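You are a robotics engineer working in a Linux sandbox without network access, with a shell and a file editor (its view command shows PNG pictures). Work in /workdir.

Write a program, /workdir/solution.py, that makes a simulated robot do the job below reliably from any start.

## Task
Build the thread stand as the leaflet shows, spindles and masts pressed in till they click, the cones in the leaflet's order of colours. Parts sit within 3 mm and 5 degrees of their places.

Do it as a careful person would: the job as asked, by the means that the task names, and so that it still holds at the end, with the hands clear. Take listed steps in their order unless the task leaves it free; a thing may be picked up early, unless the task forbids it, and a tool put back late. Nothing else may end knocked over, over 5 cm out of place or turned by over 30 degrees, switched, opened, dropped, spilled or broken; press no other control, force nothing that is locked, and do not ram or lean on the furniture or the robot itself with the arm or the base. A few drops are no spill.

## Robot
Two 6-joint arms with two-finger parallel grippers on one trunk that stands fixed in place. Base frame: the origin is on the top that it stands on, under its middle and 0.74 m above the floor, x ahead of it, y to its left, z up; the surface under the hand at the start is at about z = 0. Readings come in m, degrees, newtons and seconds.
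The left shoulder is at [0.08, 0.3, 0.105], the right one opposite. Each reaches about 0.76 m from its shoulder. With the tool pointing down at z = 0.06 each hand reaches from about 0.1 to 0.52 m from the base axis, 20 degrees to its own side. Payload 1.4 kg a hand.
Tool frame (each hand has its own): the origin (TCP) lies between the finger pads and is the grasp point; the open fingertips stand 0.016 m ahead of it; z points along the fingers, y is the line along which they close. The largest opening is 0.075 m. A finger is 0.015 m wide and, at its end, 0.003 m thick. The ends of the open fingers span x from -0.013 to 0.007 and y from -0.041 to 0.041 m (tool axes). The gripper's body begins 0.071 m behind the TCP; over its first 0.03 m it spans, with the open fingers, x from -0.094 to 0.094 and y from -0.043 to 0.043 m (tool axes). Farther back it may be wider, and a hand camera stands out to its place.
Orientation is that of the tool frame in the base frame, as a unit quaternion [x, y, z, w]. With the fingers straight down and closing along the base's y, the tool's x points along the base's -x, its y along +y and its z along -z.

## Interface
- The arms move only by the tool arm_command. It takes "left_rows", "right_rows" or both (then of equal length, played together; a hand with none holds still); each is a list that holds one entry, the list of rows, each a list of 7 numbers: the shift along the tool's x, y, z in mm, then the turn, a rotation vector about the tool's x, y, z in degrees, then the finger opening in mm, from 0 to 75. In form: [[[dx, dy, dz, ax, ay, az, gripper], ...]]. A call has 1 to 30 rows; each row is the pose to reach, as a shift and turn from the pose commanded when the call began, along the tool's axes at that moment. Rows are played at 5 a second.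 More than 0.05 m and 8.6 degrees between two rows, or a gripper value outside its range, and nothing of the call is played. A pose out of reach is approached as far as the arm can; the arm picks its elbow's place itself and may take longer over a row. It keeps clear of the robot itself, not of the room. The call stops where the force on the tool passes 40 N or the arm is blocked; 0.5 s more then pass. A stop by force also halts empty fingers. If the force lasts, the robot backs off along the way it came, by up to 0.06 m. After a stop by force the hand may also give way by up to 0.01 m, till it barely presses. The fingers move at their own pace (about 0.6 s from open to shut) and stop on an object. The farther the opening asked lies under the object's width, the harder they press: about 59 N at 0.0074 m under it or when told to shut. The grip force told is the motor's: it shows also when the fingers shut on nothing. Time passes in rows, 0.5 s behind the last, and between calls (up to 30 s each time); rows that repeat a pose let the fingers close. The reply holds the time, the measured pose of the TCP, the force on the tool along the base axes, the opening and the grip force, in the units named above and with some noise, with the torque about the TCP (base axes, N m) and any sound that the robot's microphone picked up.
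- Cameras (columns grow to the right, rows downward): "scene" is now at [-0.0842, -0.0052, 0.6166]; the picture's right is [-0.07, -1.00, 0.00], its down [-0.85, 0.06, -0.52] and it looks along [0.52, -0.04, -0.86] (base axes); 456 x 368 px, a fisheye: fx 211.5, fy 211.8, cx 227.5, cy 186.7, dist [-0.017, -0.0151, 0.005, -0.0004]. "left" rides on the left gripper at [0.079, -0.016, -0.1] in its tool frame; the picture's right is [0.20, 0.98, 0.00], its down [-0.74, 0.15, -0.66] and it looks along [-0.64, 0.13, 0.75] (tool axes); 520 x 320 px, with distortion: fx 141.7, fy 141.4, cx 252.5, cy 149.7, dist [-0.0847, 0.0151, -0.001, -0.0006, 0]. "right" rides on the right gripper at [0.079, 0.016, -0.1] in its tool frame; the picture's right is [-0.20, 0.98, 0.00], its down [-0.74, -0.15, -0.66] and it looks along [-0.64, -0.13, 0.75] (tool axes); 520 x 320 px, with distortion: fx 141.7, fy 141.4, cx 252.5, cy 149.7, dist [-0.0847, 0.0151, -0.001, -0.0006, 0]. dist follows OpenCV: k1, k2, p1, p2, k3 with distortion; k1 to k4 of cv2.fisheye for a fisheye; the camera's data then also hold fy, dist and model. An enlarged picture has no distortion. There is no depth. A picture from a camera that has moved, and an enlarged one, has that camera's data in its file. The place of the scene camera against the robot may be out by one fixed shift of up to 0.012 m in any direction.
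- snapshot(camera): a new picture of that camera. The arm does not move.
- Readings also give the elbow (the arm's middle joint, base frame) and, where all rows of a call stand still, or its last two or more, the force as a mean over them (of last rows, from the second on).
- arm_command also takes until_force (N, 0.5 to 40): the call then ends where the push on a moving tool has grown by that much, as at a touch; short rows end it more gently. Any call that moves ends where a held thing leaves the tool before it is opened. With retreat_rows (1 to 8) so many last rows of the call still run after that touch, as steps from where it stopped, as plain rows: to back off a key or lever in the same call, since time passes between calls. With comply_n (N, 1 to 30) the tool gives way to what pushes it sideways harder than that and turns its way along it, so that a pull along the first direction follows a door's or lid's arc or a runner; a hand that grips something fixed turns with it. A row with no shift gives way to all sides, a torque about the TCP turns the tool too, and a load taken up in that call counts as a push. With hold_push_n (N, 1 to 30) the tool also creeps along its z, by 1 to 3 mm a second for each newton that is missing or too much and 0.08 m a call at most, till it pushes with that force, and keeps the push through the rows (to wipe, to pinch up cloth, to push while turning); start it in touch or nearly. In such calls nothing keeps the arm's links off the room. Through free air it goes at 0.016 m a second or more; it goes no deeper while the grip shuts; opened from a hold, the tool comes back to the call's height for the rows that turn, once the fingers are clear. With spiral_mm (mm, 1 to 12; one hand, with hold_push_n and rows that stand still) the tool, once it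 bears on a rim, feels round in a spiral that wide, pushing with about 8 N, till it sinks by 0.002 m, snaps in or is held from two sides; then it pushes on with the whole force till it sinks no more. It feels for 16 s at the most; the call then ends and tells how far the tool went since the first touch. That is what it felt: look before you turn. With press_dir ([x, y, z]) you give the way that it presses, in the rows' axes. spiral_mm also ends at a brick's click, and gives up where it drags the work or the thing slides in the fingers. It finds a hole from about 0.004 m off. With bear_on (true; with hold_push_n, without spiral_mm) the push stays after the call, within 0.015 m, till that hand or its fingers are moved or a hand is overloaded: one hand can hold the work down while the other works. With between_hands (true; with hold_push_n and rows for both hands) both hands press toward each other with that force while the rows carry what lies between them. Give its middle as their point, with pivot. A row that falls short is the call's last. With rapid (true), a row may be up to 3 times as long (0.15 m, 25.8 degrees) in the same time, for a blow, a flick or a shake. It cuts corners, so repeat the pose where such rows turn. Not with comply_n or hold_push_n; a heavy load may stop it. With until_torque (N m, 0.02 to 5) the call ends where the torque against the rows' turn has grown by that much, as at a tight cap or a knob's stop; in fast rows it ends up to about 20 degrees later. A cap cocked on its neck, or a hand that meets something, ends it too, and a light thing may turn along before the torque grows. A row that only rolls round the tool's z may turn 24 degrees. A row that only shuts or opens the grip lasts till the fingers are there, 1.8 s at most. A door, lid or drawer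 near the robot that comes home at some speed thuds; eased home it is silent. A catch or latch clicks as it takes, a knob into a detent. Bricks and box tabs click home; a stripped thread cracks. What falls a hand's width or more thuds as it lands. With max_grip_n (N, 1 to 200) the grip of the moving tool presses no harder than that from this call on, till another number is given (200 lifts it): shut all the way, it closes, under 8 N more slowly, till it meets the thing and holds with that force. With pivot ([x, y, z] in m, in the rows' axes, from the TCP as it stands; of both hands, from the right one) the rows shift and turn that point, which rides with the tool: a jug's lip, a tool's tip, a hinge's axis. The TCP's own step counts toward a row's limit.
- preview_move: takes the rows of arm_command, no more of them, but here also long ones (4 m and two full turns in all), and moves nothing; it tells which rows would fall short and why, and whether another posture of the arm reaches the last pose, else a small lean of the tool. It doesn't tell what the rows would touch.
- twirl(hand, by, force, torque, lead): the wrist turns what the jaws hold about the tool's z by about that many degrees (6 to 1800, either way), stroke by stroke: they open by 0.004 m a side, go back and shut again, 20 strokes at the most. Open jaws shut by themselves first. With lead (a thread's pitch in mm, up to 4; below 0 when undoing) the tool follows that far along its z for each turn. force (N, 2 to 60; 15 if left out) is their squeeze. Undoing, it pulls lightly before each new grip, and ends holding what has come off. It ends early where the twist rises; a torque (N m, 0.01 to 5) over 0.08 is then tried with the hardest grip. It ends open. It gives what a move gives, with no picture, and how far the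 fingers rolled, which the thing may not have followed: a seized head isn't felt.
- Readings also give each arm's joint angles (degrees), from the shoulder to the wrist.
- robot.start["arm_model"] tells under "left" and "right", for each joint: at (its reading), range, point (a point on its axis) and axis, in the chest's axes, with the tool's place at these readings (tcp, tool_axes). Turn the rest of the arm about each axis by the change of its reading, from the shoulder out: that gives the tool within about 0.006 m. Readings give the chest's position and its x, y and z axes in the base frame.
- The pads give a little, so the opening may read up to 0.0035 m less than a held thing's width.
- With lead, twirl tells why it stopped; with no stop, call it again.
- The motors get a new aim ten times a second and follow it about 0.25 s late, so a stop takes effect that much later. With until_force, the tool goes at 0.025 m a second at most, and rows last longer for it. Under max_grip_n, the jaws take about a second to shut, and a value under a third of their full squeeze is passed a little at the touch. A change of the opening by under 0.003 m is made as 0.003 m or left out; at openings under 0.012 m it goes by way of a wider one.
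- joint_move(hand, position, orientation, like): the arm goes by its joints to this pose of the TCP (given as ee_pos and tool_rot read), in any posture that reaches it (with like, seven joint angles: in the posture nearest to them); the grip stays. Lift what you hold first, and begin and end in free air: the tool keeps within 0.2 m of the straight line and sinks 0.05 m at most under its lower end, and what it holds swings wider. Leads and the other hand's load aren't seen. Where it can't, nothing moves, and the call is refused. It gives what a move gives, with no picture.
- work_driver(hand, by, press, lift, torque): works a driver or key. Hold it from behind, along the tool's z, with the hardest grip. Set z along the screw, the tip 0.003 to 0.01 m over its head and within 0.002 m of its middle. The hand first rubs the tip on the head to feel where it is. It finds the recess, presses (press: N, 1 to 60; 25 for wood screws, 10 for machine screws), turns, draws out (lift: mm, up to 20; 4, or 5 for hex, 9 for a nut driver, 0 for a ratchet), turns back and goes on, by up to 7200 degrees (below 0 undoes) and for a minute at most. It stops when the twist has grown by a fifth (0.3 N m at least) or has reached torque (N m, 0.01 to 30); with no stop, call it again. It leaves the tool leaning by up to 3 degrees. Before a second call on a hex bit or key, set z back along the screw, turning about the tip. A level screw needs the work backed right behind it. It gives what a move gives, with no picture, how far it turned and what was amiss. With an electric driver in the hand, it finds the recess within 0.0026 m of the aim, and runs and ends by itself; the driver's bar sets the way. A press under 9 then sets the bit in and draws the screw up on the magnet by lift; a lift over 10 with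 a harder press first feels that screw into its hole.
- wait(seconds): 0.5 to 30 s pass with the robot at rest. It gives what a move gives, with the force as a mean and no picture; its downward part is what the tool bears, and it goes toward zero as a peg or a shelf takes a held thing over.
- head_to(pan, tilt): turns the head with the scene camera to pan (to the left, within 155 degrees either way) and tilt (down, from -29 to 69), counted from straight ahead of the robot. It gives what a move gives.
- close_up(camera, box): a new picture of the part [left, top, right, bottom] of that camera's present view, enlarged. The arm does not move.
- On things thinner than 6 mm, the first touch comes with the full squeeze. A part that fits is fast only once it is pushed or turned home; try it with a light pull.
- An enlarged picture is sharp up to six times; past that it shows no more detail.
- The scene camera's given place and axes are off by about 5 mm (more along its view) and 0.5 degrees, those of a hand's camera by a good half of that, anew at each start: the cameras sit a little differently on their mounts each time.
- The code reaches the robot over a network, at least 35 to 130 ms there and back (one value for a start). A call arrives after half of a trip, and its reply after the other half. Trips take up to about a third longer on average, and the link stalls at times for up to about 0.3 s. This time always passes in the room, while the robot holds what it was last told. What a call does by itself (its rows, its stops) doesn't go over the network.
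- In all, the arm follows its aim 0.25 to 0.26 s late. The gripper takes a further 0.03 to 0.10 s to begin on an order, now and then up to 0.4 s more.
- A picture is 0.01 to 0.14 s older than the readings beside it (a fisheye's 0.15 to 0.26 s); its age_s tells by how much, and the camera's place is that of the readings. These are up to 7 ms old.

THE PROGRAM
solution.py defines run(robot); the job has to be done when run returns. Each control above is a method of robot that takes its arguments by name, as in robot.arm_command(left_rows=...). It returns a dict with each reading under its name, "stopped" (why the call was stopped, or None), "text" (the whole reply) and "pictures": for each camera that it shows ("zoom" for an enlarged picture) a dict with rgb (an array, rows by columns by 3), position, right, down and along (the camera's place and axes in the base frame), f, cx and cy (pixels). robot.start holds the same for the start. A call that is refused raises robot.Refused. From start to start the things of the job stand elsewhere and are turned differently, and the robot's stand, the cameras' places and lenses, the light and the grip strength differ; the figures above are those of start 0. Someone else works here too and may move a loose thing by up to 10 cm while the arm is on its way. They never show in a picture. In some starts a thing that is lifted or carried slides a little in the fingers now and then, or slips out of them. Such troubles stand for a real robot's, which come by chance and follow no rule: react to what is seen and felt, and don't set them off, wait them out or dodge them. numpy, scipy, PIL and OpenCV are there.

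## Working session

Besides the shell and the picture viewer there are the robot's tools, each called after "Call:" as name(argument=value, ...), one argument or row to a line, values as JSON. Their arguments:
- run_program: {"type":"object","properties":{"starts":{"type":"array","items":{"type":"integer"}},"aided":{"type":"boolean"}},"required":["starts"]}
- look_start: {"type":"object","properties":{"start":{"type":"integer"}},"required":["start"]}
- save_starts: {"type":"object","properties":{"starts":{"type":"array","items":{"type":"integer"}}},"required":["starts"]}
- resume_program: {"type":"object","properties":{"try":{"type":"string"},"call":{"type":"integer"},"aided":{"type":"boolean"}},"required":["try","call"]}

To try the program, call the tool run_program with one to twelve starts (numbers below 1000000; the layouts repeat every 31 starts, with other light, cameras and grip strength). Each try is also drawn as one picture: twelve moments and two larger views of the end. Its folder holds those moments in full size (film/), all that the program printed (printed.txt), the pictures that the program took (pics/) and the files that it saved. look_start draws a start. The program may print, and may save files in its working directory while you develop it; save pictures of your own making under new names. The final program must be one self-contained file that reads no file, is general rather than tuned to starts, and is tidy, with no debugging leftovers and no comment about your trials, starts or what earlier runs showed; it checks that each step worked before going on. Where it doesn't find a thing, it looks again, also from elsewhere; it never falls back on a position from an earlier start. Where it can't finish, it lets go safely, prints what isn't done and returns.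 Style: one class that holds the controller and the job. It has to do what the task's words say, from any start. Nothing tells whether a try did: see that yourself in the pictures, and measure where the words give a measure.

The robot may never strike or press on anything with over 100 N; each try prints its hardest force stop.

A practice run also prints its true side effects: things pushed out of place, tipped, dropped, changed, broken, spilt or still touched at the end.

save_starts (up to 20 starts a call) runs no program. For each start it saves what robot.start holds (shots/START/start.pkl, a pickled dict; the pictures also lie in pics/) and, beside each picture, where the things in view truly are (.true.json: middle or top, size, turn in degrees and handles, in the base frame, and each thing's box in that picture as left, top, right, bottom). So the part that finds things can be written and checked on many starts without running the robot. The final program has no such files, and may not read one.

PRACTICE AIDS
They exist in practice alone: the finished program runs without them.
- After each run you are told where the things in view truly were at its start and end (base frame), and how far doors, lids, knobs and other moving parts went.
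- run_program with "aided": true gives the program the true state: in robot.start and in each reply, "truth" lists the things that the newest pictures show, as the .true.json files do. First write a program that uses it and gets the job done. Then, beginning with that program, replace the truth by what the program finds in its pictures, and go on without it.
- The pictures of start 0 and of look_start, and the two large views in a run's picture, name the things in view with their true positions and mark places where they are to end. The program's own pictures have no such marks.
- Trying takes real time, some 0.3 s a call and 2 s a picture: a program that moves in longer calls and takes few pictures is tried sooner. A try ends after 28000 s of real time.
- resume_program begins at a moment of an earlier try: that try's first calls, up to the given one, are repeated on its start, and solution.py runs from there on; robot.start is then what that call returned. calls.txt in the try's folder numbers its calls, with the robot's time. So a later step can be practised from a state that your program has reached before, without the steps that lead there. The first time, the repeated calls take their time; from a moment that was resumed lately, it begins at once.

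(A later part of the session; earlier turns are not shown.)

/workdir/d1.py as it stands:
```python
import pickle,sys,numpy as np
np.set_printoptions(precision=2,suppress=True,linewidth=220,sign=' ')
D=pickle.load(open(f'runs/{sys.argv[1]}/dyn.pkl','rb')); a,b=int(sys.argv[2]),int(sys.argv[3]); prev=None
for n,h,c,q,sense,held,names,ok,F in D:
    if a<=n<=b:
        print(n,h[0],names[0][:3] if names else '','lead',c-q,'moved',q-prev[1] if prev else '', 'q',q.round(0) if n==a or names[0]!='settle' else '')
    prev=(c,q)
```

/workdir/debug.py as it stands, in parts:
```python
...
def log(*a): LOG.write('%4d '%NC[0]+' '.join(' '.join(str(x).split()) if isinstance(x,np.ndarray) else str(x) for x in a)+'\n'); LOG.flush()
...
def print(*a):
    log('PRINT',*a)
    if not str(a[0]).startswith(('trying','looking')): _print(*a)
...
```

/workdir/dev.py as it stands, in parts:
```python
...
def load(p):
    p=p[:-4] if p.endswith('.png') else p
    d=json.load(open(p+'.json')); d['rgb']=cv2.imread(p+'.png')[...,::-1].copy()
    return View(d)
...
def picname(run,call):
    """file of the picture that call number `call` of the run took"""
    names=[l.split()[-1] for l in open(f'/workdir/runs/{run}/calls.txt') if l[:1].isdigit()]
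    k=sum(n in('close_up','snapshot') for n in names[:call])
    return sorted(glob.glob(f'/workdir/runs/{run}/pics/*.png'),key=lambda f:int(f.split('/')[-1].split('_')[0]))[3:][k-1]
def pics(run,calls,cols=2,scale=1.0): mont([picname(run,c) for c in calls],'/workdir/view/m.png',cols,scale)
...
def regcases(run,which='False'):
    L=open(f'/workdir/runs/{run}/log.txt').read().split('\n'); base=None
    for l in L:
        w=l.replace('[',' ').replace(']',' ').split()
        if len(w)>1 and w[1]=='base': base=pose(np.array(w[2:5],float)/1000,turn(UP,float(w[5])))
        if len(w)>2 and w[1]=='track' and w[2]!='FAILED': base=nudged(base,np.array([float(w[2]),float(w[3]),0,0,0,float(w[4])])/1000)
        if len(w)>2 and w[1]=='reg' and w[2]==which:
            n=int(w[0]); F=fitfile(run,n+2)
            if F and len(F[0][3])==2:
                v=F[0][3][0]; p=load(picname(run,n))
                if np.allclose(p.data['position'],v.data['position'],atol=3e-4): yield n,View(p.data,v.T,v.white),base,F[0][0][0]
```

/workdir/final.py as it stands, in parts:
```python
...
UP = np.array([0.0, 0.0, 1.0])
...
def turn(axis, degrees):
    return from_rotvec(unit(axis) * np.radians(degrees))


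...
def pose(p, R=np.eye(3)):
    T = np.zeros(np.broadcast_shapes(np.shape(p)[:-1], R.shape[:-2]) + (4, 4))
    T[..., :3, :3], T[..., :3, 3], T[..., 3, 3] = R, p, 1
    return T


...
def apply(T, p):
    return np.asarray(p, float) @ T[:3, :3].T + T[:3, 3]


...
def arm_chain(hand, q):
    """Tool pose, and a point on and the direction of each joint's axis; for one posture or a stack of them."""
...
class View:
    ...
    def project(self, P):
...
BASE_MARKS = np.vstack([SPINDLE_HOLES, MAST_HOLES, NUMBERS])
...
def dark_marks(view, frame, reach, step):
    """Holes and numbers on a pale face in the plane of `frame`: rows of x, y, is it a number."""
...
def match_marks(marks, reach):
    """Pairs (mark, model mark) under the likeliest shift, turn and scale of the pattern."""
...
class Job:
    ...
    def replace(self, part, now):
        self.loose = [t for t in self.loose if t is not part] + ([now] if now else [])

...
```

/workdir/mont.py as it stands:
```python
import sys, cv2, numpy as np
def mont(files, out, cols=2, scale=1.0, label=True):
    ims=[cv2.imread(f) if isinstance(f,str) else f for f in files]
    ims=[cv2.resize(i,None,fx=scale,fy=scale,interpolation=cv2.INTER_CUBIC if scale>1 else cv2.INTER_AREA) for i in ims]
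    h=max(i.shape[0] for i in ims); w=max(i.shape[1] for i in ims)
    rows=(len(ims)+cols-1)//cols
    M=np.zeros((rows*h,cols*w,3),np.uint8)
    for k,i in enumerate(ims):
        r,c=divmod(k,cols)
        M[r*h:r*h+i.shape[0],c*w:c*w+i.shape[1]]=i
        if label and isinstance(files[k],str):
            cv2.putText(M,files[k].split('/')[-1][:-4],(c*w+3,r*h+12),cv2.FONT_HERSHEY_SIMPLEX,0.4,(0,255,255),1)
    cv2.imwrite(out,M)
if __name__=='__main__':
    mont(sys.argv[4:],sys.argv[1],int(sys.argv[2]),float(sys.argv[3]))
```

View /workdir/view/m.png

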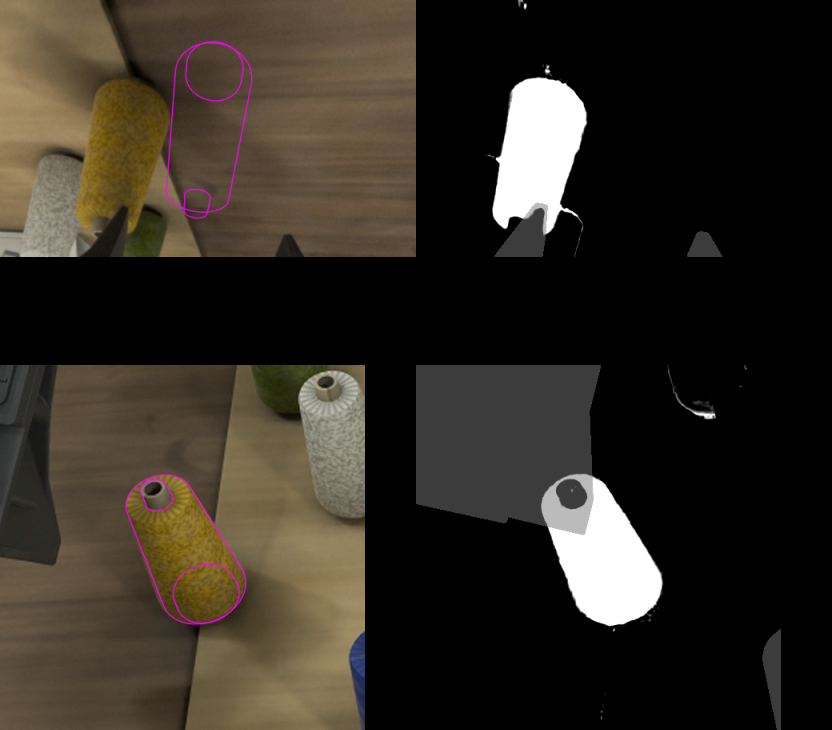

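```bash
cd /workdir && sed -n 1,60p runs/014_start12/log.txt | grep -v "found\|fit" | cut -c1-130 | sed 's/  */ /g' | tail -22; awk '/=== /{l=($0~/ left /)} l&&/===|reg|PRINT|TEXT|fit|travel/' runs/014_start12/log.txt | head -50 | cut -c1-150 | sed 's/  */ /g'
```

```text
 44 travel right p[ 354. -142. 190.] hd 28 tilt 25 err [-0.7 -1.2 -2.1] 0.0s
 45 reg True [1.1 0.4 0.3] 2
 46 travel right p[ 8. -667. 289.] hd -98 tilt 33 err [ 2. 3. -0.7] 0.1s
 46 hover left (array([0. , 0.1, 0.2]), np.float64(-53.08298661976624), 35)
 48 travel left p[354. -92. 270.] hd -53 tilt 45 err [-1.9 1.1 -3.4] 0.1s
 49 reg True [-10.5 -42.8 -14.8] 24
 49 hover left (array([ 0. , -0. , 0.2]), np.float64(-33.11652542903134), 40)
 50 travel left p[ 353. -172. 220.] hd -37 tilt 49 err [ 0.2 0.8 -4.8] 0.0s
 51 reg False [0. 0. 0.] 24
 51 hover left (array([0.1, 0.1, 0.2]), np.float64(-64.78576275369258), 25)
 52 travel left p[405. -42. 220.] hd -60 tilt 35 err [-0.2 0.4 1.6] 0.0s
 53 reg True [-2.6 -3.7 0.4] 4
 53 hover left (array([0. , 0. , 0.2]), np.float64(-56.3751183350909), 25)
 54 travel left p[ 354. -142. 190.] hd -56 tilt 40 err [1.1 2.9 0.3] 0.0s
 55 reg True [ 2. -0.3 0.7] 3
 57 travel left p[ 8. 667. 289.] hd 98 tilt 33 err [ 0.3 -0.7 -5.6] 0.1s
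 59 === spindle steel -> spindle 1 0s cost 1.6 right [ 227. -390. 70.] lean 0 grip 20/82 | take 0.7 p[ 227. -390. 102.] hd -71 t
 60 travel right p[ 227. -390. 172.] hd -71 tilt 20 err [-0.2 -1.5 1.1] 0.0s
 61 reg False [0. 0. 0.] 2
 64 glide [ 227. -390.7 154.5] err [-1.5 -0.3 1.8] F [1.3 0.5 2.3] w 29.8
 65 glide [ 227. -390.7 102. ] err [-0.9 -0. -0.1] F [0.3 0.1 1.4] w 29.8
 65 settle 0 [0.9 0. 0.1]
 297 === holder black -> holder 1 1s cost 3.6 left [473. 41. 31.] lean 1 grip 20/34 | take 0.0 p[473. 41. 40.] hd -29 tilt 20 open 47 | put 3.3 p[355
 299 travel left p[450. 54. 110.] hd -29 tilt 20 err [1.9 1. 3.2] 0.2s
 300 reg False [0. 0. 0.] 3
 302 fit holder d [-0.1 -0. 0.2] [0. 0.4 0. ] m 0.34 s 0.98 nv 2 c [473.4 41.1 31. ] lean 0.2 TE [-0.6 0.1 -0. ] 0
 302 fit holder d [-0.6 -0.1 0.6] [0. 0.4 0.7] m 0.35 s 0.98 nv 2 c [473. 41. 31.4] lean 0.2 TE [-1.1 -0. 0.4] 0
 302 fit holder d [0. 0. 0.] [0. 0. 0.] m 0.35 s 0.98 nv 2 c [473. 41. 31.4] lean 0.2 TE [-1.1 -0. 0.4] 0
 306 PRINT trying again: the fingers did not close on the holder
 310 travel left p[ 8. 667. 289.] hd 98 tilt 33 err [-0.2 -0.7 1.1] 0.2s
 534 === cone yellow -> cone 2 0s cost 2.0 left [339. 206. 54.] lean 0 grip 30/66 | take 0.0 p[339. 206. 73.] hd -21 tilt 30 open 60 | put 1.0 p[354.
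 536 travel left p[304. 220. 138.] hd -21 tilt 30 err [0.1 1.6 1.1] 0.1s
 537 reg False [0. 0. 0.] 3
 539 fit cone d [-0. -0. -0.2] [ 0.3 -0.2 0. ] m 0.24 s 0.87 nv 2 c [339. 205.9 53.9] lean 0.1 TE [-1.8 -0.5 -0.1] 0
 539 fit cone d [ 0.2 0.2 -0.6] [ 0.5 -0.3 5. ] m 0.25 s 0.87 nv 2 c [339.2 206. 53.6] lean 0.2 TE [-1.6 -0.5 -0.4] 0
 539 fit cone d [-0.1 0. 0.2] [ 0. -0. -0.6] m 0.24 s 0.87 nv 2 c [339.1 206. 53.7] lean 0.2 TE [-1.7 -0.5 -0.3] 0
 539 PRINT trying again: a cone is not where it was
 541 travel left p[ 8. 667. 289.] hd 98 tilt 33 err [ 0.6 -1.3 -0.4] 0.1s
 636 === cone yellow -> cone 2 0s cost 2.0 left [339. 206. 55.] lean 0 grip 35/66 | take 0.0 p[339. 206. 73.] hd -21 tilt 35 open 60 | put 0.4 p[354.
 638 travel left p[298. 221. 135.] hd -21 tilt 35 err [-0.8 2.5 1.4] 0.1s
 639 reg False [0. 0. 0.] 3
 641 fit cone d [-1. -0.5 1.6] [ 0.5 -0.5 0. ] m 0.26 s 0.86 nv 2 c [337.4 205.1 56.2] lean 0.4 TE [-3.4 -1.4 2.2] 0
 641 fit cone d [-1.5 -0.6 2.7] [ 0.8 -0.9 0.3] m 0.27 s 0.86 nv 2 c [336.5 204.7 57.4] lean 0.9 TE [-4.3 -1.8 3.4] 0
 641 fit cone d [-0.5 -0.3 0.9] [ 0.1 -0.2 -0.1] m 0.27 s 0.87 nv 2 c [335.9 204.4 58.3] lean 1.1 TE [-4.9 -2.1 4.3] 0
 641 PRINT trying again: a cone is not where it was
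 643 travel left p[ 8. 667. 289.] hd 98 tilt 33 err [ 0.9 -0.3 0.4] 0.1s
 647 === cone yellow -> cone 2 0s cost 2.0 left [339. 206. 54.] lean 0 grip 35/66 | take 0.0 p[339. 206. 73.] hd -21 tilt 35 open 60 | put 0.4 p[354.
 649 travel left p[299. 221. 134.] hd -21 tilt 35 err [-0.4 1.8 0. ] 0.1s
 650 reg False [0. 0. 0.] 3
 652 fit cone d [-0.3 -0.2 0.4] [ 0.5 -0.4 -0. ] m 0.25 s 0.86 nv 2 c [338.4 205.6 54.9] lean 0.3 TE [-2.5 -0.9 0.9] 0
 652 fit cone d [-1.4 -0.6 2.4] [ 0.8 -0.8 0.3] m 0.26 s 0.86 nv 2 c [336.9 204.9 56.8] lean 0.8 TE [-3.9 -1.6 2.8] 0
 652 fit cone d [-0.9 -0.4 1.5] [ 0.1 -0.3 0.2] m 0.27 s 0.86 nv 2 c [335.8 204.4 58.3] lean 1.1 TE [-5. -2.1 4.3] 0
 652 PRINT trying again: a cone is not where it was
 654 travel left p[ 8. 667. 289.] hd 98 tilt 33 err [ 0.6 0.9 -2.6] 0.1s
 658 === cone yellow -> cone 2 0s cost 2.0 left [339. 206. 54.] lean 0 grip 35/66 | take 0.0 p[339. 206. 73.] hd -21 tilt 35 open 60 | put 0.4 p[354.
 660 travel left p[299. 221. 134.] hd -21 tilt 35 err [0.3 2.7 1.1] 0.1s
 661 reg False [0. 0. 0.] 3
 663 fit cone d [-0.4 -0.3 0.6] [ 0.3 -0.4 -0. ] m 0.25 s 0.87 nv 2 c [338.4 205.7 54.8] lean 0.1 TE [-2.4 -0.8 0.8] 0
 663 fit cone d [-1.5 -0.7 2.8] [ 0.8 -1. 0.3] m 0.27 s 0.87 nv 2 c [336.8 204.9 56.9] lean 0.8 TE [-4. -1.6 2.9] 0
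 663 fit cone d [-0.6 -0.3 1. ] [-0. -0.2 0.9] m 0.27 s 0.87 nv 2 c [336.1 204.6 57.9] lean 1.0 TE [-4.7 -1.9 3.9] 0
 663 PRINT trying again: a cone is not where it was
 665 travel left p[ 8. 667. 289.] hd 98 tilt 33 err [ 0.4 -1.5 -2. ] 0.1s
 669 === cone yellow -> cone 2 0s cost 2.0 left [339. 206. 54.] lean 0 grip 35/66 | take 0.0 p[339. 206. 73.] hd -20 tilt 35 open 60 | put 0.4 p[354.
 671 travel left p[299. 221. 134.] hd -20 tilt 35 err [-1.2 2.2 0.2] 0.1s
 672 reg False [0. 0. 0.] 3
 674 fit cone d [ 0.3 0.1 -0.5] [ 0.4 -0.2 -0. ] m 0.25 s 0.86 nv 2 c [339. 205.9 54. ] lean 0.1 TE [-1.8 -0.6 -0. ] 0
 674 fit cone d [ 1. 0.6 -1.5] [ 0.6 -0.3 2.7] m 0.26 s 0.86 nv 2 c [339.7 206.3 52.9] lean 0.3 TE [-1.1 -0.2 -1.1] 0
 674 fit cone d [0. 0. 0.] [0. 0. 0.] m 0.26 s 0.86 nv 2 c [339.7 206.3 52.9] lean 0.3 TE [-1.1 -0.2 -1.1] 0
 674 PRINT trying again: a cone is not where it was
 676 travel left p[ 8. 667. 289.] hd 98 tilt 33 err [ 2.4 -1.4 1.7] 0.1s
 680 === cone yellow -> cone 2 0s cost 2.0 left [339. 206. 55.] lean 0 grip 35/66 | take 0.0 p[339. 206. 73.] hd -20 tilt 35 open 60 | put 0.4 p[354.
 682 travel left p[299. 221. 134.] hd -20 tilt 35 err [0.5 1.5 0.4] 0.1s
```

```bash
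cd /workdir && cat > t22.py <<'E'
from dev import *
run='014_start12'
base=[pose(np.array(w[2:5],float)/1000,turn(UP,float(w[5]))) for w in (l.replace('[',' ').replace(']',' ').split() for l in open(f'runs/{run}/log.txt')) if w[1]=='base'][0]
ims=[]
for n in (49,51,53,55):
    v=load(picname(run,n)); marks=dark_marks(v,base,0.056,0.001); pairs=match_marks(marks,0.05)
    print(n,len(marks),[(m,(1000*(marks[i,:2]-BASE_MARKS[m,:2])).round().tolist()) for i,m in pairs])
    im=v.rgb[...,::-1].copy()
    for p in v.project(apply(base,BASE_MARKS)): cv2.circle(im,tuple(np.int32(p)),3,(255,0,255),1)
    for p in v.project(apply(base,marks*[1,1,0])): cv2.circle(im,tuple(np.int32(p)),5,(0,255,0),1)
    ims.append(im)
mont(ims,'view/m.png',2,0.9)
E
python3 t22.py
```

```text
49 7 [(2, [22.0, 20.0]), (3, [24.0, 13.0]), (4, [27.0, 4.0]), (10, [20.0, 13.0]), (11, [22.0, 4.0])]
51 3 [(3, [25.0, 19.0]), (4, [28.0, 10.0])]
53 9 [(1, [21.0, 25.0]), (2, [22.0, 18.0]), (3, [24.0, 9.0]), (4, [25.0, -2.0]), (9, [19.0, 19.0]), (10, [20.0, 10.0]), (11, [20.0, -1.0])]
55 7 [(1, [20.0, -36.0]), (2, [22.0, -44.0]), (3, [25.0, -56.0]), (4, [28.0, -71.0]), (9, [18.0, -44.0]), (10, [19.0, -56.0]), (11, [21.0, -70.0])]
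```

View /workdir/view/m.png

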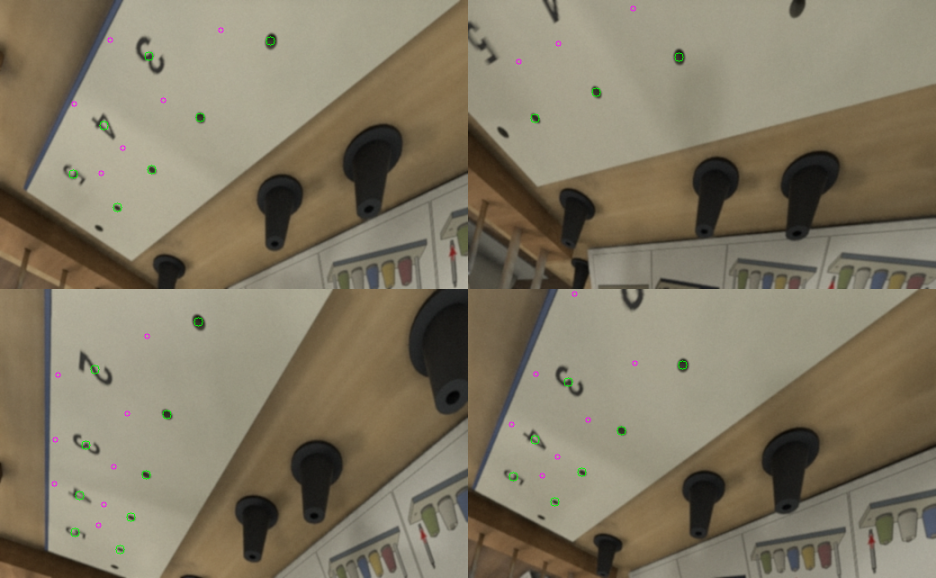

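```bash
cd /workdir && for s in 0 1 4 7 10 14 18 19; do echo "-- $s"; grep -B9 "left the tool;.*w \|did not close" runs/014_start$s/log.txt | grep "TEXT.*left the\|did not close\|fingers\|settle\|reg F" | cut -c1-110 | sed 's/  */ /g; s/the commanded pose.*\]//' | head -12; done; grep "=== *holder" runs/014_start14/log.txt | cut -c1-140 | sed 's/  */ /g'; sed -n 46,57p runs/014_start14/log.txt | grep reg
```

```text
-- 0
-- 1
-- 4
 260 reg False [0. 0. 0.] 1
 265 settle 1 [ 0.1 -0.5 -1.3]
 266 TEXT ['stopped in row 1 (left hand): the held thing left the tool; the commanded pose is now the measu
-- 7
-- 10
-- 14
 240 reg False [0. 0. 0.] 1
 244 reg False [0. 0. 0.] 1
 248 settle 0 [-0.4 -0.7 -0.9]
 249 TEXT ['stopped in row 1 (left hand): the held thing left the tool; the commanded pose is now the measu
 261 reg False [0. 0. 0.] 1
 266 settle 1 [ 1.2 -0.9 -1. ]
 267 TEXT ['stopped in row 1 (left hand): the held thing left the tool; the commanded pose is now the measu
 283 reg False [0. 0. 0.] 1
 290 settle 3 [0.8 0.2 1.2]
 291 fingers 0.0
 291 PRINT trying again: the fingers did not close on the holder
 583 reg False [0. 0. 0.] 4
-- 18
-- 19
 237 === holder black -> holder 1 1s cost 3.6 left [488. 175. 31.] lean 1 grip 20/34 | take 0.0 p[487. 175. 40.] hd -19 tilt 20 open 47 | p
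 258 === holder black -> holder 1 1s cost 3.6 left [448. 56. 31.] lean 0 grip 20/34 | take 0.0 p[448. 56. 40.] hd -30 tilt 20 open 47 | put
 276 === holder black -> holder 1 1s cost 3.7 left [265. 219. 32.] lean 0 grip 15/34 | take 0.1 p[265. 219. 41.] hd -0 tilt 15 open 47 | pu
 299 === holder black -> holder 1 1s cost 4.2 right [ 520. -427. 31.] lean 1 grip 20/34 | take 0.7 p[ 520. -427. 40.] hd 1 tilt 19 open 38 
 379 === holder black -> holder 2 1s cost 3.8 right [ 411. -416. 31.] lean 0 grip 20/34 | take 0.1 p[ 411. -416. 40.] hd -30 tilt 20 open 4
 457 === holder black -> holder 3 1s cost 3.8 left [480. 183. 26.] lean 0 grip 30/42 | take 0.0 p[480. 183. 43.] hd -20 tilt 30 open 45 | p
 496 === holder black -> holder 4 2s cost 4.8 right [440. 65. 26.] lean 5 grip 30/42 | take 0.6 p[442. 65. 43.] hd 12 tilt 25 open 45 | put
 581 === holder black -> holder 5 2s cost 5.7 right [251. 219. 31.] lean 0 grip 40/50 | take 0.8 p[250. 213. 56.] hd 90 tilt 40 open 36 | p
 604 === holder black -> a free place 8s cost 6.7 left [246. 239. 31.] lean 1 grip 10/34 | take 0.2 p[246. 239. 40.] hd 6 tilt 10 open 47 |
 639 === holder black -> holder 5 1s cost 3.6 right [133. -66. 27.] lean 1 grip 20/42 | take 0.1 p[133. -66. 44.] hd 63 tilt 20 open 45 | p
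  48   reg True [-0.7 -1.2 -1.7] 2
  50   reg True [0.6 0.2 1.3] 1
  52   reg True [0. 0.7 0.4] 1
  58   reg False [0. 0. 0.] 1
```

```bash
cd /workdir && sed -n '/^ 237 ===/,/^ 299 ===/p' runs/014_start14/log.txt | grep -v insp | cut -c1-130 | sed 's/  */ /g'; ls runs/014_start14/dbg | grep jpg | awk -F_ '$1>237 && $1<300' | tr '\n' ' '; python3 mont.py view/m.png 1 0.7 $(ls runs/014_start14/dbg/{0246,0263,0285}*jpg | awk -F_ '!s[$2]++')
```

```text
 237 === holder black -> holder 1 1s cost 3.6 left [488. 175. 31.] lean 1 grip 20/34 | take 0.0 p[487. 175. 40.] hd -19 tilt 20 o
 239 travel left p[463. 183. 111.] hd -19 tilt 20 err [-1.3 1.3 -0.3] 0.2s
 240 reg False [0. 0. 0.] 1
 242 fit holder d [ 4.3 1.7 -4.7] [-0.5 3.3 -0. ] m 0.47 s 0.96 nv 2 c [493.3 176.6 26.5] lean 2.7 TE [ 3.2 3. -4.5] 0
 243 travel left p[473. 186. 107.] hd -24 tilt 18 err [-0.9 -0.7 0.9] 0.0s
 244 reg False [0. 0. 0.] 1
 246 fit holder d [ 0.8 -0.1 -0.8] [ 0.4 -2.6 -0. ] m 0.51 s 1.00 nv 2 c [493. 176.3 25.7] lean 0.1 TE [ 2.9 2.8 -5.3] 0
 247 glide [477.4 183.2 88.3] err [-1.3 2.8 -4.3] F [ 0.5 -0.2 0.9] w 47.0
 248 glide [493. 176.3 34.7] err [0.4 0.7 0.9] F [-0.2 0.1 0.6] w 47.0
 248 settle 0 [-0.4 -0.7 -0.9]
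 249 TEXT ['stopped in row 1 (left hand): the held thing left the tool; the commanded pose is now the measured one'] w 0.0 0.03
 249 PRINT trying again: the left arm stopped: stopped in row 1 (left hand): the held thing left the tool; the commanded pose is n
 250 fingers 47.4
 254 travel left p[ 8. 667. 289.] hd 98 tilt 33 err [-0.8 -1.5 -1.6] 0.2s
 258 fit holder d [-13. 7. -0.] [-0. -0.2 -0. ] m 0.68 s 1.00 nv 1 c [479.9 183.3 25.7] lean 0.0 TE [ 2.8 2.8 -5.3] 0
 258 === holder black -> holder 1 1s cost 3.6 left [448. 56. 31.] lean 0 grip 20/34 | take 0.0 p[448. 56. 40.] hd -30 tilt 20 ope
 260 travel left p[425. 69. 111.] hd -30 tilt 20 err [0.7 1.6 0.3] 0.2s
 261 reg False [0. 0. 0.] 1
 263 fit holder d [ 3.3 0.7 -3.8] [ 0.3 0.7 -0. ] m 0.57 s 0.96 nv 2 c [451.3 56.5 27.4] lean 0.7 TE [ 2.2 1. -3.6] 0
 264 glide [434.7 66. 89.3] err [-2.3 0.5 -0.3] F [-1.8 0.4 0.6] w 47.4
 265 glide [451.4 56.5 36.4] err [-1.6 1.4 2.2] F [ 0.3 -0.2 1.2] w 47.4
 266 settle 1 [ 1.2 -0.9 -1. ]
 267 TEXT ['stopped in row 1 (left hand): the held thing left the tool; the commanded pose is now the measured one'] w 0.0119 0
 267 PRINT trying again: the left arm stopped: stopped in row 1 (left hand): the held thing left the tool; the commanded pose is n
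 268 fingers 46.9
 272 travel left p[ 8. 667. 289.] hd 98 tilt 33 err [-1.6 1.5 1.9] 0.2s
 276 fit holder d [-13. 8.2 -1.5] [-0.3 4.1 0. ] m 0.41 s 1.00 nv 1 c [440.1 64.9 25.9] lean 4.7 TE [ 6. 1.3 -5.1] 0
 276 === holder black -> holder 1 1s cost 3.7 left [265. 219. 32.] lean 0 grip 15/34 | take 0.1 p[265. 219. 41.] hd -0 tilt 15 op
 278 travel left p[245. 219. 113.] hd -0 tilt 15 err [ 0.7 0. -0.5] 0.1s
 279 reg False [0. 0. 0.] 1
 281 fit holder d [0. 0. 0.] [0. 0. 0.] m 0.39 s 0.94 nv 2 c [265.1 218.5 31.7] lean 0.3 TE [-3.9 -0.9 0.7] 0
 281 fit holder d [ 5.1 3. -7.7] [-0.2 -0.3 -4. ] m 0.45 s 0.93 nv 2 c [270.1 221.7 23.9] lean 0.6 TE [ 1. 2.2 -7.1] 0
 281 fit holder d [ 0.2 0. -0.4] [-0.2 0.1 -0.2] m 0.45 s 0.93 nv 2 c [270.3 221.8 23.6] lean 0.7 TE [ 1.2 2.3 -7.4] 0
 282 travel left p[250. 220. 105.] hd 4 tilt 15 err [-0.7 -0.3 -0.4] 0.0s
 283 reg False [0. 0. 0.] 1
 285 fit holder d [ 0.9 0.9 -1.6] [0.3 0.2 0. ] m 0.41 s 1.00 nv 2 c [271.3 222.6 21.9] lean 0.4 TE [ 2.2 3.1 -9.1] 0
 285 fit holder d [ 1.3 1. -2.3] [ 0.2 0.2 -0.2] m 0.41 s 1.00 nv 2 c [271.7 222.8 21.3] lean 0.5 TE [ 2.6 3.3 -9.7] 0
 285 fit holder d [0. 0. 0.] [0. 0. 0.] m 0.41 s 1.00 nv 2 c [271.7 222.8 21.3] lean 0.5 TE [ 2.6 3.3 -9.7] 0
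 286 glide [256.7 221.8 84.5] err [-1.7 0.9 -0.7] F [-0.6 -0.8 0.2] w 46.9
 287 glide [271.6 222.8 30.3] err [-1.5 0.6 -1.5] F [-0.6 0. 1.4] w 46.9
 290 settle 3 [0.8 0.2 1.2]
 291 fingers 0.0
 291 PRINT trying again: the fingers did not close on the holder
 292 fingers 46.9
 295 travel left p[ 8. 667. 289.] hd 98 tilt 33 err [-0.6 0.9 2.5] 0.1s
 299 found holder black [250.5 219.4 31.3] lean 0 match 0.61 seen 1.00 TE [-3.6 -0.1 0.3] 0
 299 === holder black -> holder 1 1s cost 4.2 right [ 520. -427. 31.] lean 1 grip 20/34 | take 0.7 p[ 520. -427. 40.] hd 1 tilt 1
0242_031_holder.jpg 0246_032_holder.jpg 0258_033_holder.jpg 0263_034_holder.jpg 0276_035_holder.jpg 0281_036_holder.jpg 0281_037_holder.jpg 0281_038_holder.jpg 0285_039_holder.jpg 0285_040_holder.jpg 0285_041_holder.jpg 
```

View /workdir/view/m.png

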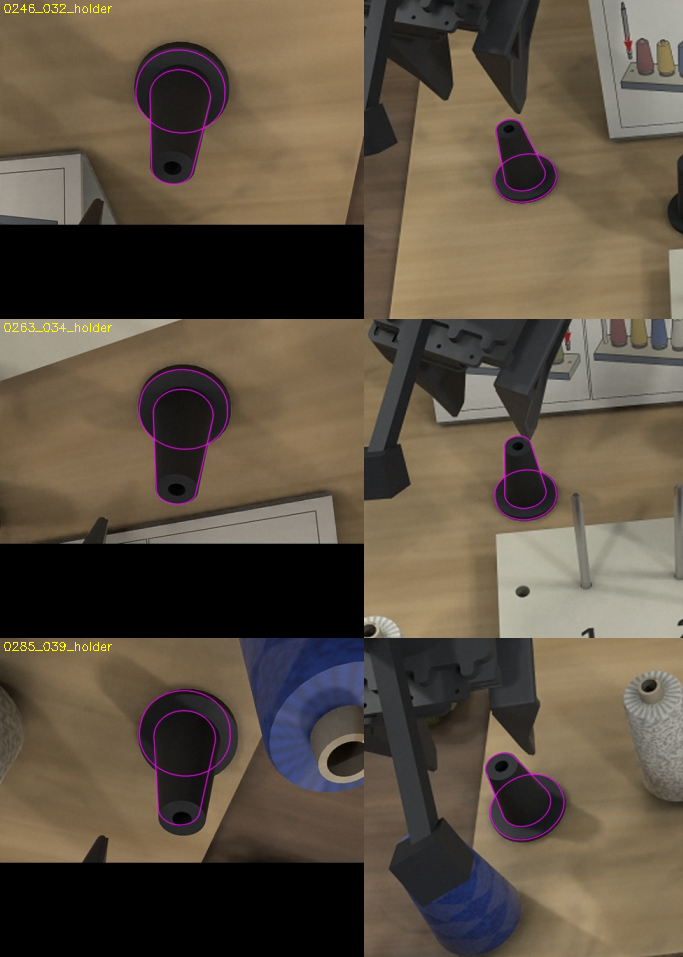

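```bash
cd /workdir && awk '$1>=478 && $1<=520' runs/014_start0/log.txt | grep -v "insp\|PRINT" | cut -c1-175 | sed 's/  */ /g' | head -40; echo; awk '$1>=1020 && $1<=1042' runs/014_start14/log.txt | grep -v "insp\|fit" | cut -c1-220 | sed 's/  */ /g'; python3 d1.py 014_start14 1030 1040
```

```text
 478 fit holder d [ 0.3 -0.8 0.6] [-0.5 0.5 -0. ] m 0.22 s 0.61 nv 2 c [ 178.5 -198.1 27.1] lean 8.5 TE [ 0.7 -0.8 -0.9] 10
 478 fit holder d [ 2.2 -6.3 5.8] [-0.2 -1.6 -0. ] m 0.38 s 0.70 nv 2 c [ 179.5 -203.7 32.2] lean 10.5 TE [ 1.6 -6.5 4.2] 10
 478 fit holder d [0. 0. 0.] [-0.1 -0. 0.8] m 0.38 s 0.71 nv 2 c [ 179.5 -203.7 32.2] lean 10.6 TE [ 1.6 -6.4 4.2] 10
 479 travel left p[ 155. -138. 99.] hd -72 tilt 54 err [-1.6 0.5 -1.6] 0.0s
 480 reg False [0. 0. 0.] 2
 482 fit holder d [-1.2 0.8 -0.6] [ 0.2 -0.1 0. ] m 0.44 s 0.55 nv 2 c [ 178.3 -203. 31.6] lean 10.6 TE [ 0.4 -5.7 3.6] 10
 482 fit holder d [-1.3 1.2 -0.5] [-0. -0. 1.9] m 0.45 s 0.54 nv 2 c [ 178.1 -202.7 31.7] lean 10.6 TE [ 0.3 -5.4 3.7] 10
 482 fit holder d [ 0.1 -0.1 -0. ] [-0.1 0.1 0.2] m 0.45 s 0.54 nv 2 c [ 178.3 -202.8 31.7] lean 10.5 TE [ 0.4 -5.5 3.7] 10
 483 glide [ 158. -151.5 87.1] err [-1.7 1.1 -1.9] F [-0.4 2. -0.5] w 45.2
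 484 glide [ 172.4 -194.8 54.2] err [-4.3 1.7 -0.7] F [-0.8 2.9 0.3] w 45.2
 487 settle 3 [ 0.6 -1.1 -0.4]
 488 fingers 18.2
 489 glide [ 172.4 -194. 94.7] err [ 0.4 1.1 -5.7] F [ 0.4 -0.5 -1.8] w 18.2
 490 travel left p[ 370. -204. 182.] hd -80 tilt 50 err [ -9.4 11. -32.4] 0.0s
 491 reg False [0. 0. 0.] 2
 493 fit holder d [ 0.4 0.4 -2. ] [1. 0. 0.] m 0.39 s 0.76 nv 2 c [ 362. -200.4 123.2] lean 4.3 TE none
 494 AIM holder 5
 495 reg False [0. 0. 0.] 2
 497 fit holder d [0. 0. 0.] [0. 0. 0.] m 0.35 s 0.76 nv 2 c [ 362. -200.4 123.2] lean 4.3 TE none
 498 glide [ 369.8 -203.8 169.8] err [-0.4 -0.7 20.5] F [-1.6 2.2 0.9] w 17.9
 499 reg False [0. 0. 0.] 2
 501 fit holder d [-0. -0.3 0. ] [-0.4 0.1 0. ] m 0.41 s 0.76 nv 2 c [ 370.5 -212.4 164.4] lean 3.5 TE [-0.4 4.3 17.4] 0
 502 glide [ 369.7 -203.9 169.8] err [-1.7 1. 4.9] F [-1.4 2. 0. ] w 17.9
 503 TEXT ['stopped in row 5 (left hand): the arm was blocked; the commanded pose is now the measured one'] w 0.0175 0.0479
 506 travel left p[ 370. -204. 184.] hd -80 tilt 51 err [-0.4 5.4 3.2] 0.0s
 507 reg False [0. 0. 0.] 2
 509 fit holder d [ 1.8 -5.3 0.4] [-7.2 -2.3 -0. ] m 0.30 s 0.77 nv 2 c [ 373. -210.3 161.7] lean 10.2 TE none
 511 TEXT ['stopped in row 13 (left hand): the arm was blocked; the commanded pose is now the measured one'] w 0.0175 0.0479
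 512 TEXT ['stopped in row 3 (left hand): the arm was blocked; the commanded pose is now the measured one'] w 0.0182 0.0479
 513 TEXT ['stopped in row 1 (left hand): the arm was blocked; the commanded pose is now the measured one'] w 0.0182 0.0479
 514 TEXT ['stopped in row 1 (left hand): the arm was blocked (hand on something outside); the commanded pose is now the measured one'] w 0.0445 0.0479
 515 TEXT ['stopped in row 1 (left hand): the arm was blocked (hand on something outside); the commanded pose is now the measured one'] w 0.0448 0.0479

1020 glide [ 350.5 -242.8 169.5] err [-4.4 4. -4.5] F [-1. 0. -1.2] w 61.7
1021 travel right p[ 8. -667. 289.] hd -98 tilt 33 err [ 1.4 1.1 -1.9] 0.1s
1024 === cone yellow -> a free place 28s cost 14.6 left [ 90. 108. 20.] lean 95 grip 70/68 | take 3.2 p[ 68. 108. 24.] hd -15 tilt 26 open 60 | put 7.6 p[319. 374. 68.] hd 80 tilt 70
1026 travel left p[ 68. 108. 94.] hd -15 tilt 26 err [ 0.5 -0.3 1. ] 0.1s
1027 reg True [ 1.8 0.9 -0. ] 3
1030 glide [ 67.9 107.8 78.3] err [-0.9 1. 0.4] F [-0.1 -1.6 0.8] w 61.4
1031 glide [ 67.9 107.8 25.8] err [ 0.2 1. -0.5] F [-0.6 1. 0.6] w 61.4
1031 settle 0 [-0.2 -1. 0.5]
1032 fingers 36.2
1033 glide [ 67.9 109.1 63.6] err [-0.3 -0.2 -0.3] F [ 1.6 1.5 -2.6] w 36.1
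1035 travel left p[320. 376. 109.] hd 88 tilt 70 err [-1.9 0.7 2.6] 0.2s
1035 reg False [0. 0. 0.] 3
1038 TEXT ['the left forearm leant on something, up to 12 N'] w 0.0361 0.0617
1038 glide [319.8 376.2 67.7] err [-2.5 1.4 5.1] F [0.8 0. 2.1] w 36.1
1039 TEXT ['the left forearm leant on something, up to 10 N'] w 0.0611 0.0617
1039 fingers 61.1
1040 TEXT ['the left forearm leant on something, up to 7 N'] w 0.0611 0.0617
1040 glide [317.8 377.1 142.8] err [-0.7 0.1 -1.1] F [ 0.1 -0.1 -1.7] w 61.1
1042 travel left p[ 8. 667. 289.] hd 98 tilt 33 err [ 0.6 -0.1 -1.4] 0.1s
1030 l gli lead [ 0.41 -0.5   0.65 -0.85 -0.73  0.82] moved [-1.18 -1.22  4.57 -4.84  0.15  0.45] q [-102.  -23.  132.   65.   25. -103.]
1031 l gli lead [-0.19  0.02  0.67 -0.6  -0.16 -0.16] moved [  0.92   3.42  10.37 -13.59  -0.58   0.97] q [-101.  -19.  143.   51.   25. -102.]
1032 l set lead [-0.18  0.2   0.18 -0.02 -0.1  -0.21] moved [-0.01 -0.17  0.5  -0.59 -0.07  0.04] q [-101.  -19.  143.   51.   24. -102.]
1033 l gli lead [ 0.01 -0.24 -0.89  0.43  0.06 -0.06] moved [ 0.16 -3.12 -7.51 10.14 -0.17  0.26] q [-101.  -23.  136.   61.   24. -102.]
1035 l tra lead [ 0.03  1.27 -0.1   0.13  0.13 -0.04] moved [ 78.02  44.7  -12.35  15.17  36.74 145.46] q [-23.  22. 123.  76.  61.  44.]
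1038 l gli lead [-0.19  1.37  0.2  -0.98  0.19 -0.19] moved [ 0.07  6.85  1.76 -7.67 -0.13 -0.76] q [-23.  29. 125.  68.  61.  43.]
1039 l set lead [-0.14  1.42  0.17 -0.93  0.16 -0.36] moved [-0.05 -0.05  0.03 -0.05  0.03  0.17] q [-23.  29. 125.  68.  61.  43.]
1040 l gli lead [ 0.11 -0.27 -0.91  0.74  0.36  0.14] moved [  0.24 -11.06  -4.32  14.86   0.16   0.49] q [-22.  18. 121.  83.  61.  43.]
```

```bash
cd /workdir && python3 d1.py 014_start0 489 512; python3 -c "
from dev import *
pics('014_start0',[500,501,509],3,0.8)
a=cv2.imread('view/m.png')
pics('014_start14',[1036,1037],3,0.8)
b=cv2.imread('view/m.png')
mont([a,b],'view/m.png',1)
print(arm_chain('left',np.array([-23,29,125,68,61,43.]))[1]*1000)
"; grep "found\|^ *[0-9]* base" runs/014_start14/log.txt | cut -c1-70 | sed 's/  */ /g' | head -14
```

```text
489 l gli lead [ 0.1  -1.06 -0.65  0.22  0.13  0.07] moved [ 0.14 -2.69 -5.04  8.34 -0.13  0.14] q [-78.  21. 102.   9.   7.   8.]
490 l tra lead [ 0.04 -1.   -2.11 -0.23 -0.06  0.34] moved [ 24.43  39.08 -85.46  56.42 -27.11  10.6 ] q [-53.  60.  16.  65. -20.  18.]
498 l gli lead [ 0.29  0.83  0.54  0.27 -0.51 -0.48] moved [ 0.27 -1.57 -2.65 -3.31 -0.92 -0.33] q [-53.  58.  14.  62. -21.  18.]
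502 l gli lead [ 0.21  2.41 -2.64  2.63  0.49 -0.17] moved [-0.   -0.17  3.11 -0.74  0.07 -0.13] q [-53.  58.  17.  61. -21.  18.]
[[ 60.     300.     105.    ]
 [ 78.4101 292.1854 105.    ]
 [196.2253 242.1758 335.8996]
 [344.729  179.1397 141.9973]
 [299.1496 198.487   87.0046]
 [299.1496 198.487   87.0046]]
 12 base [356.9 -98.2 30. ] 2.016655994981637
 15 found bar navy [ 237.2 -113.7 13.9] lean 1 match 0.71 seen 0.86 T
 20 found holder black [487.6 174.6 31.3] lean 1 match 0.69 seen 1.00
 20 found holder black [447.7 56. 31.2] lean 0 match 0.67 seen 1.00 T
 20 found holder black [265.1 218.5 31.7] lean 0 match 0.65 seen 1.00
 20 found holder black [ 519.5 -426.9 31. ] lean 1 match 0.55 seen 1.
 20 found holder black [ 411.4 -416.3 31.1] lean 0 match 0.51 seen 1.
 21 found cone red [478.2 -95.3 53.6] lean 1 match 0.65 seen 1.00 TE 
 22 found cone yellow [ 89.6 107.8 19.6] lean 95 match 0.64 seen 1.00
 23 found cone blue [196.5 234.4 53.8] lean 1 match 0.68 seen 1.00 TE
 24 found cone white [280.4 129.9 54.1] lean 1 match 0.67 seen 1.00 T
 25 found cone green [345.4 321.2 19. ] lean 96 match 0.61 seen 1.00 
 26 found rack wood [ 366.9 -347.5 22. ] lean 0 match 0.58 seen 0.92 
 299 found holder black [250.5 219.4 31.3] lean 0 match 0.61 seen 1.00Traceback (most recent call last):
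  File "/workdir/d1.py", line 6, in <module>
    print(n,h[0],names[0][:3] if names else '','lead',c-q,'moved',q-prev[1] if prev else '', 'q',q.round(0) if n==a or names[0]!='settle' else '')
                                                                                                                       ~~~~~^^^
IndexError: list index out of range
```

View /workdir/view/m.png

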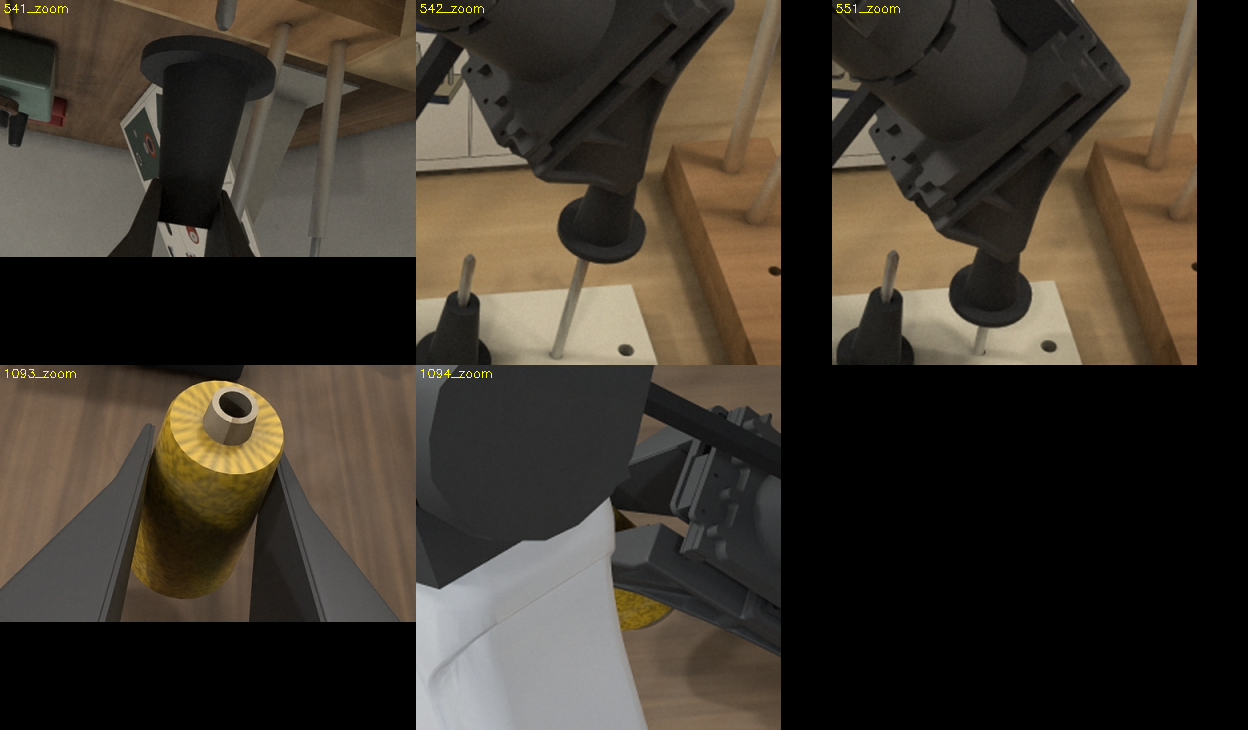

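```bash
cd /workdir && python3 -c "
from dev import *
v=load(picname('014_start14',1024))
im=v.rgb[...,::-1].copy()
T,P,A=arm_chain('left',np.array([-23,29,125,68,61,43.]))
for p in P[2:5]:
    a,b=np.int32(v.project(np.array([p,p*[1,1,0]]))); cv2.line(im,tuple(a),tuple(b),(255,0,255),1); cv2.circle(im,tuple(a),3,(255,0,255),-1)
mont([im],'view/m.png',1,1.6)
"; grep "=== *cone" runs/014_start14/log.txt | cut -c1-100 | sed 's/  */ /g'
```

```text
 717 === cone red -> cone 1 4s cost 1.2 right [478. -95. 54.] lean 1 grip 25/66 | take 0.2 p[478. -
 798 === cone blue -> cone 3 4s cost 2.2 right [197. 234. 54.] lean 1 grip 35/66 | take 0.3 p[196. 
 869 === cone white -> cone 4 4s cost 1.6 right [280. 130. 54.] lean 1 grip 25/66 | take 0.0 p[280.
 918 === cone green -> a free place 34s cost 12.8 left [345. 321. 19.] lean 96 grip 70/68 | take 3.
 945 === cone green -> cone 5 2s cost 1.8 right [135. -67. 48.] lean 0 grip 25/66 | take 0.1 p[135.
1024 === cone yellow -> a free place 28s cost 14.6 left [ 90. 108. 20.] lean 95 grip 70/68 | take 3
1046 === cone yellow -> cone 2 0s cost 1.1 left [316. 383. 48.] lean 0 grip 25/66 | take 0.0 p[315.
```

View /workdir/view/m.png

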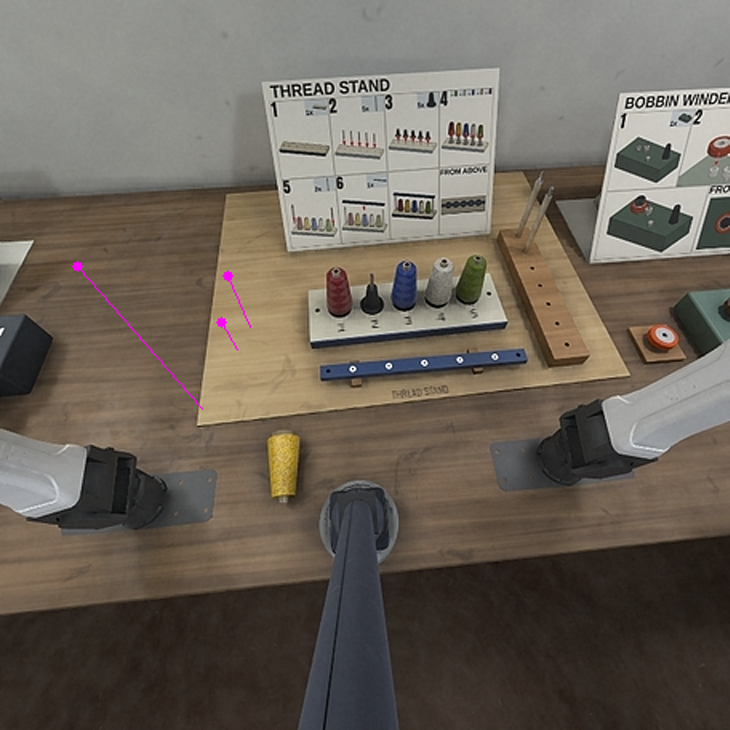

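```bash
cd /workdir && ls runs/014_start14/film | tr '\n' ' '; python3 -c "
import cv2,glob
from mont import mont
F=sorted(glob.glob('runs/014_start14/film/*'))
print(cv2.imread(F[0]).shape)
mont([F[0],F[4],F[7],F[8]],'view/m.png',2,0.75)"
```

```text
00_0s.png 01_49s.png 02_95s.png 03_169s.png 04_270s.png 05_416s.png 06_587s.png 07_821s.png 08_1009s.png 09_1246s.png 10_1457s.png 11_1699s.png (400, 640, 3)
```

View /workdir/view/m.png

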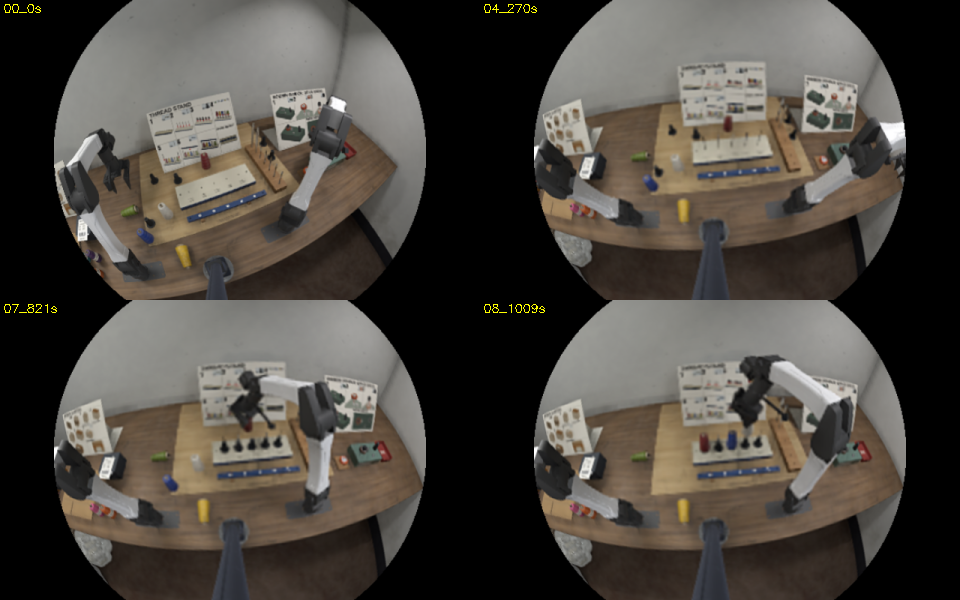

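```bash
cd /workdir && for d in runs/01[0-4]_*; do [ -f $d/log.txt ] && awk -v d=$d '/===/{last=$0} /TEXT.*left the tool/{print d, substr(last,1,60), "||", substr($0,1,60), $(NF-1), $NF}' $d/log.txt | sed 's/  */ /g'; done; grep -h "thud" runs/01*/log.txt | cut -c1-100 | head
```

```text
runs/011_start11 484 === FILL cone 2 yellow || 494 TEXT ['stopped in row 5 (left hand): the held thing measured one
runs/011_start12 393 === FILL holder 3 black || 410 TEXT ['stopped in row 8 (right hand): the held thing measured one
runs/014_start14 237 === holder black -> holder 1 1s cost 3.6 left [488. 17 || 249 TEXT ['stopped in row 1 (left hand): the held thing 0.0 0.031
runs/014_start14 258 === holder black -> holder 1 1s cost 3.6 left [448. 56 || 267 TEXT ['stopped in row 1 (left hand): the held thing 0.0119 0.031
runs/014_start4 257 === holder black -> holder 1 1s cost 3.6 left [460. 66 || 266 TEXT ['stopped in row 1 (left hand): the held thing 0.0093 0.0294
```

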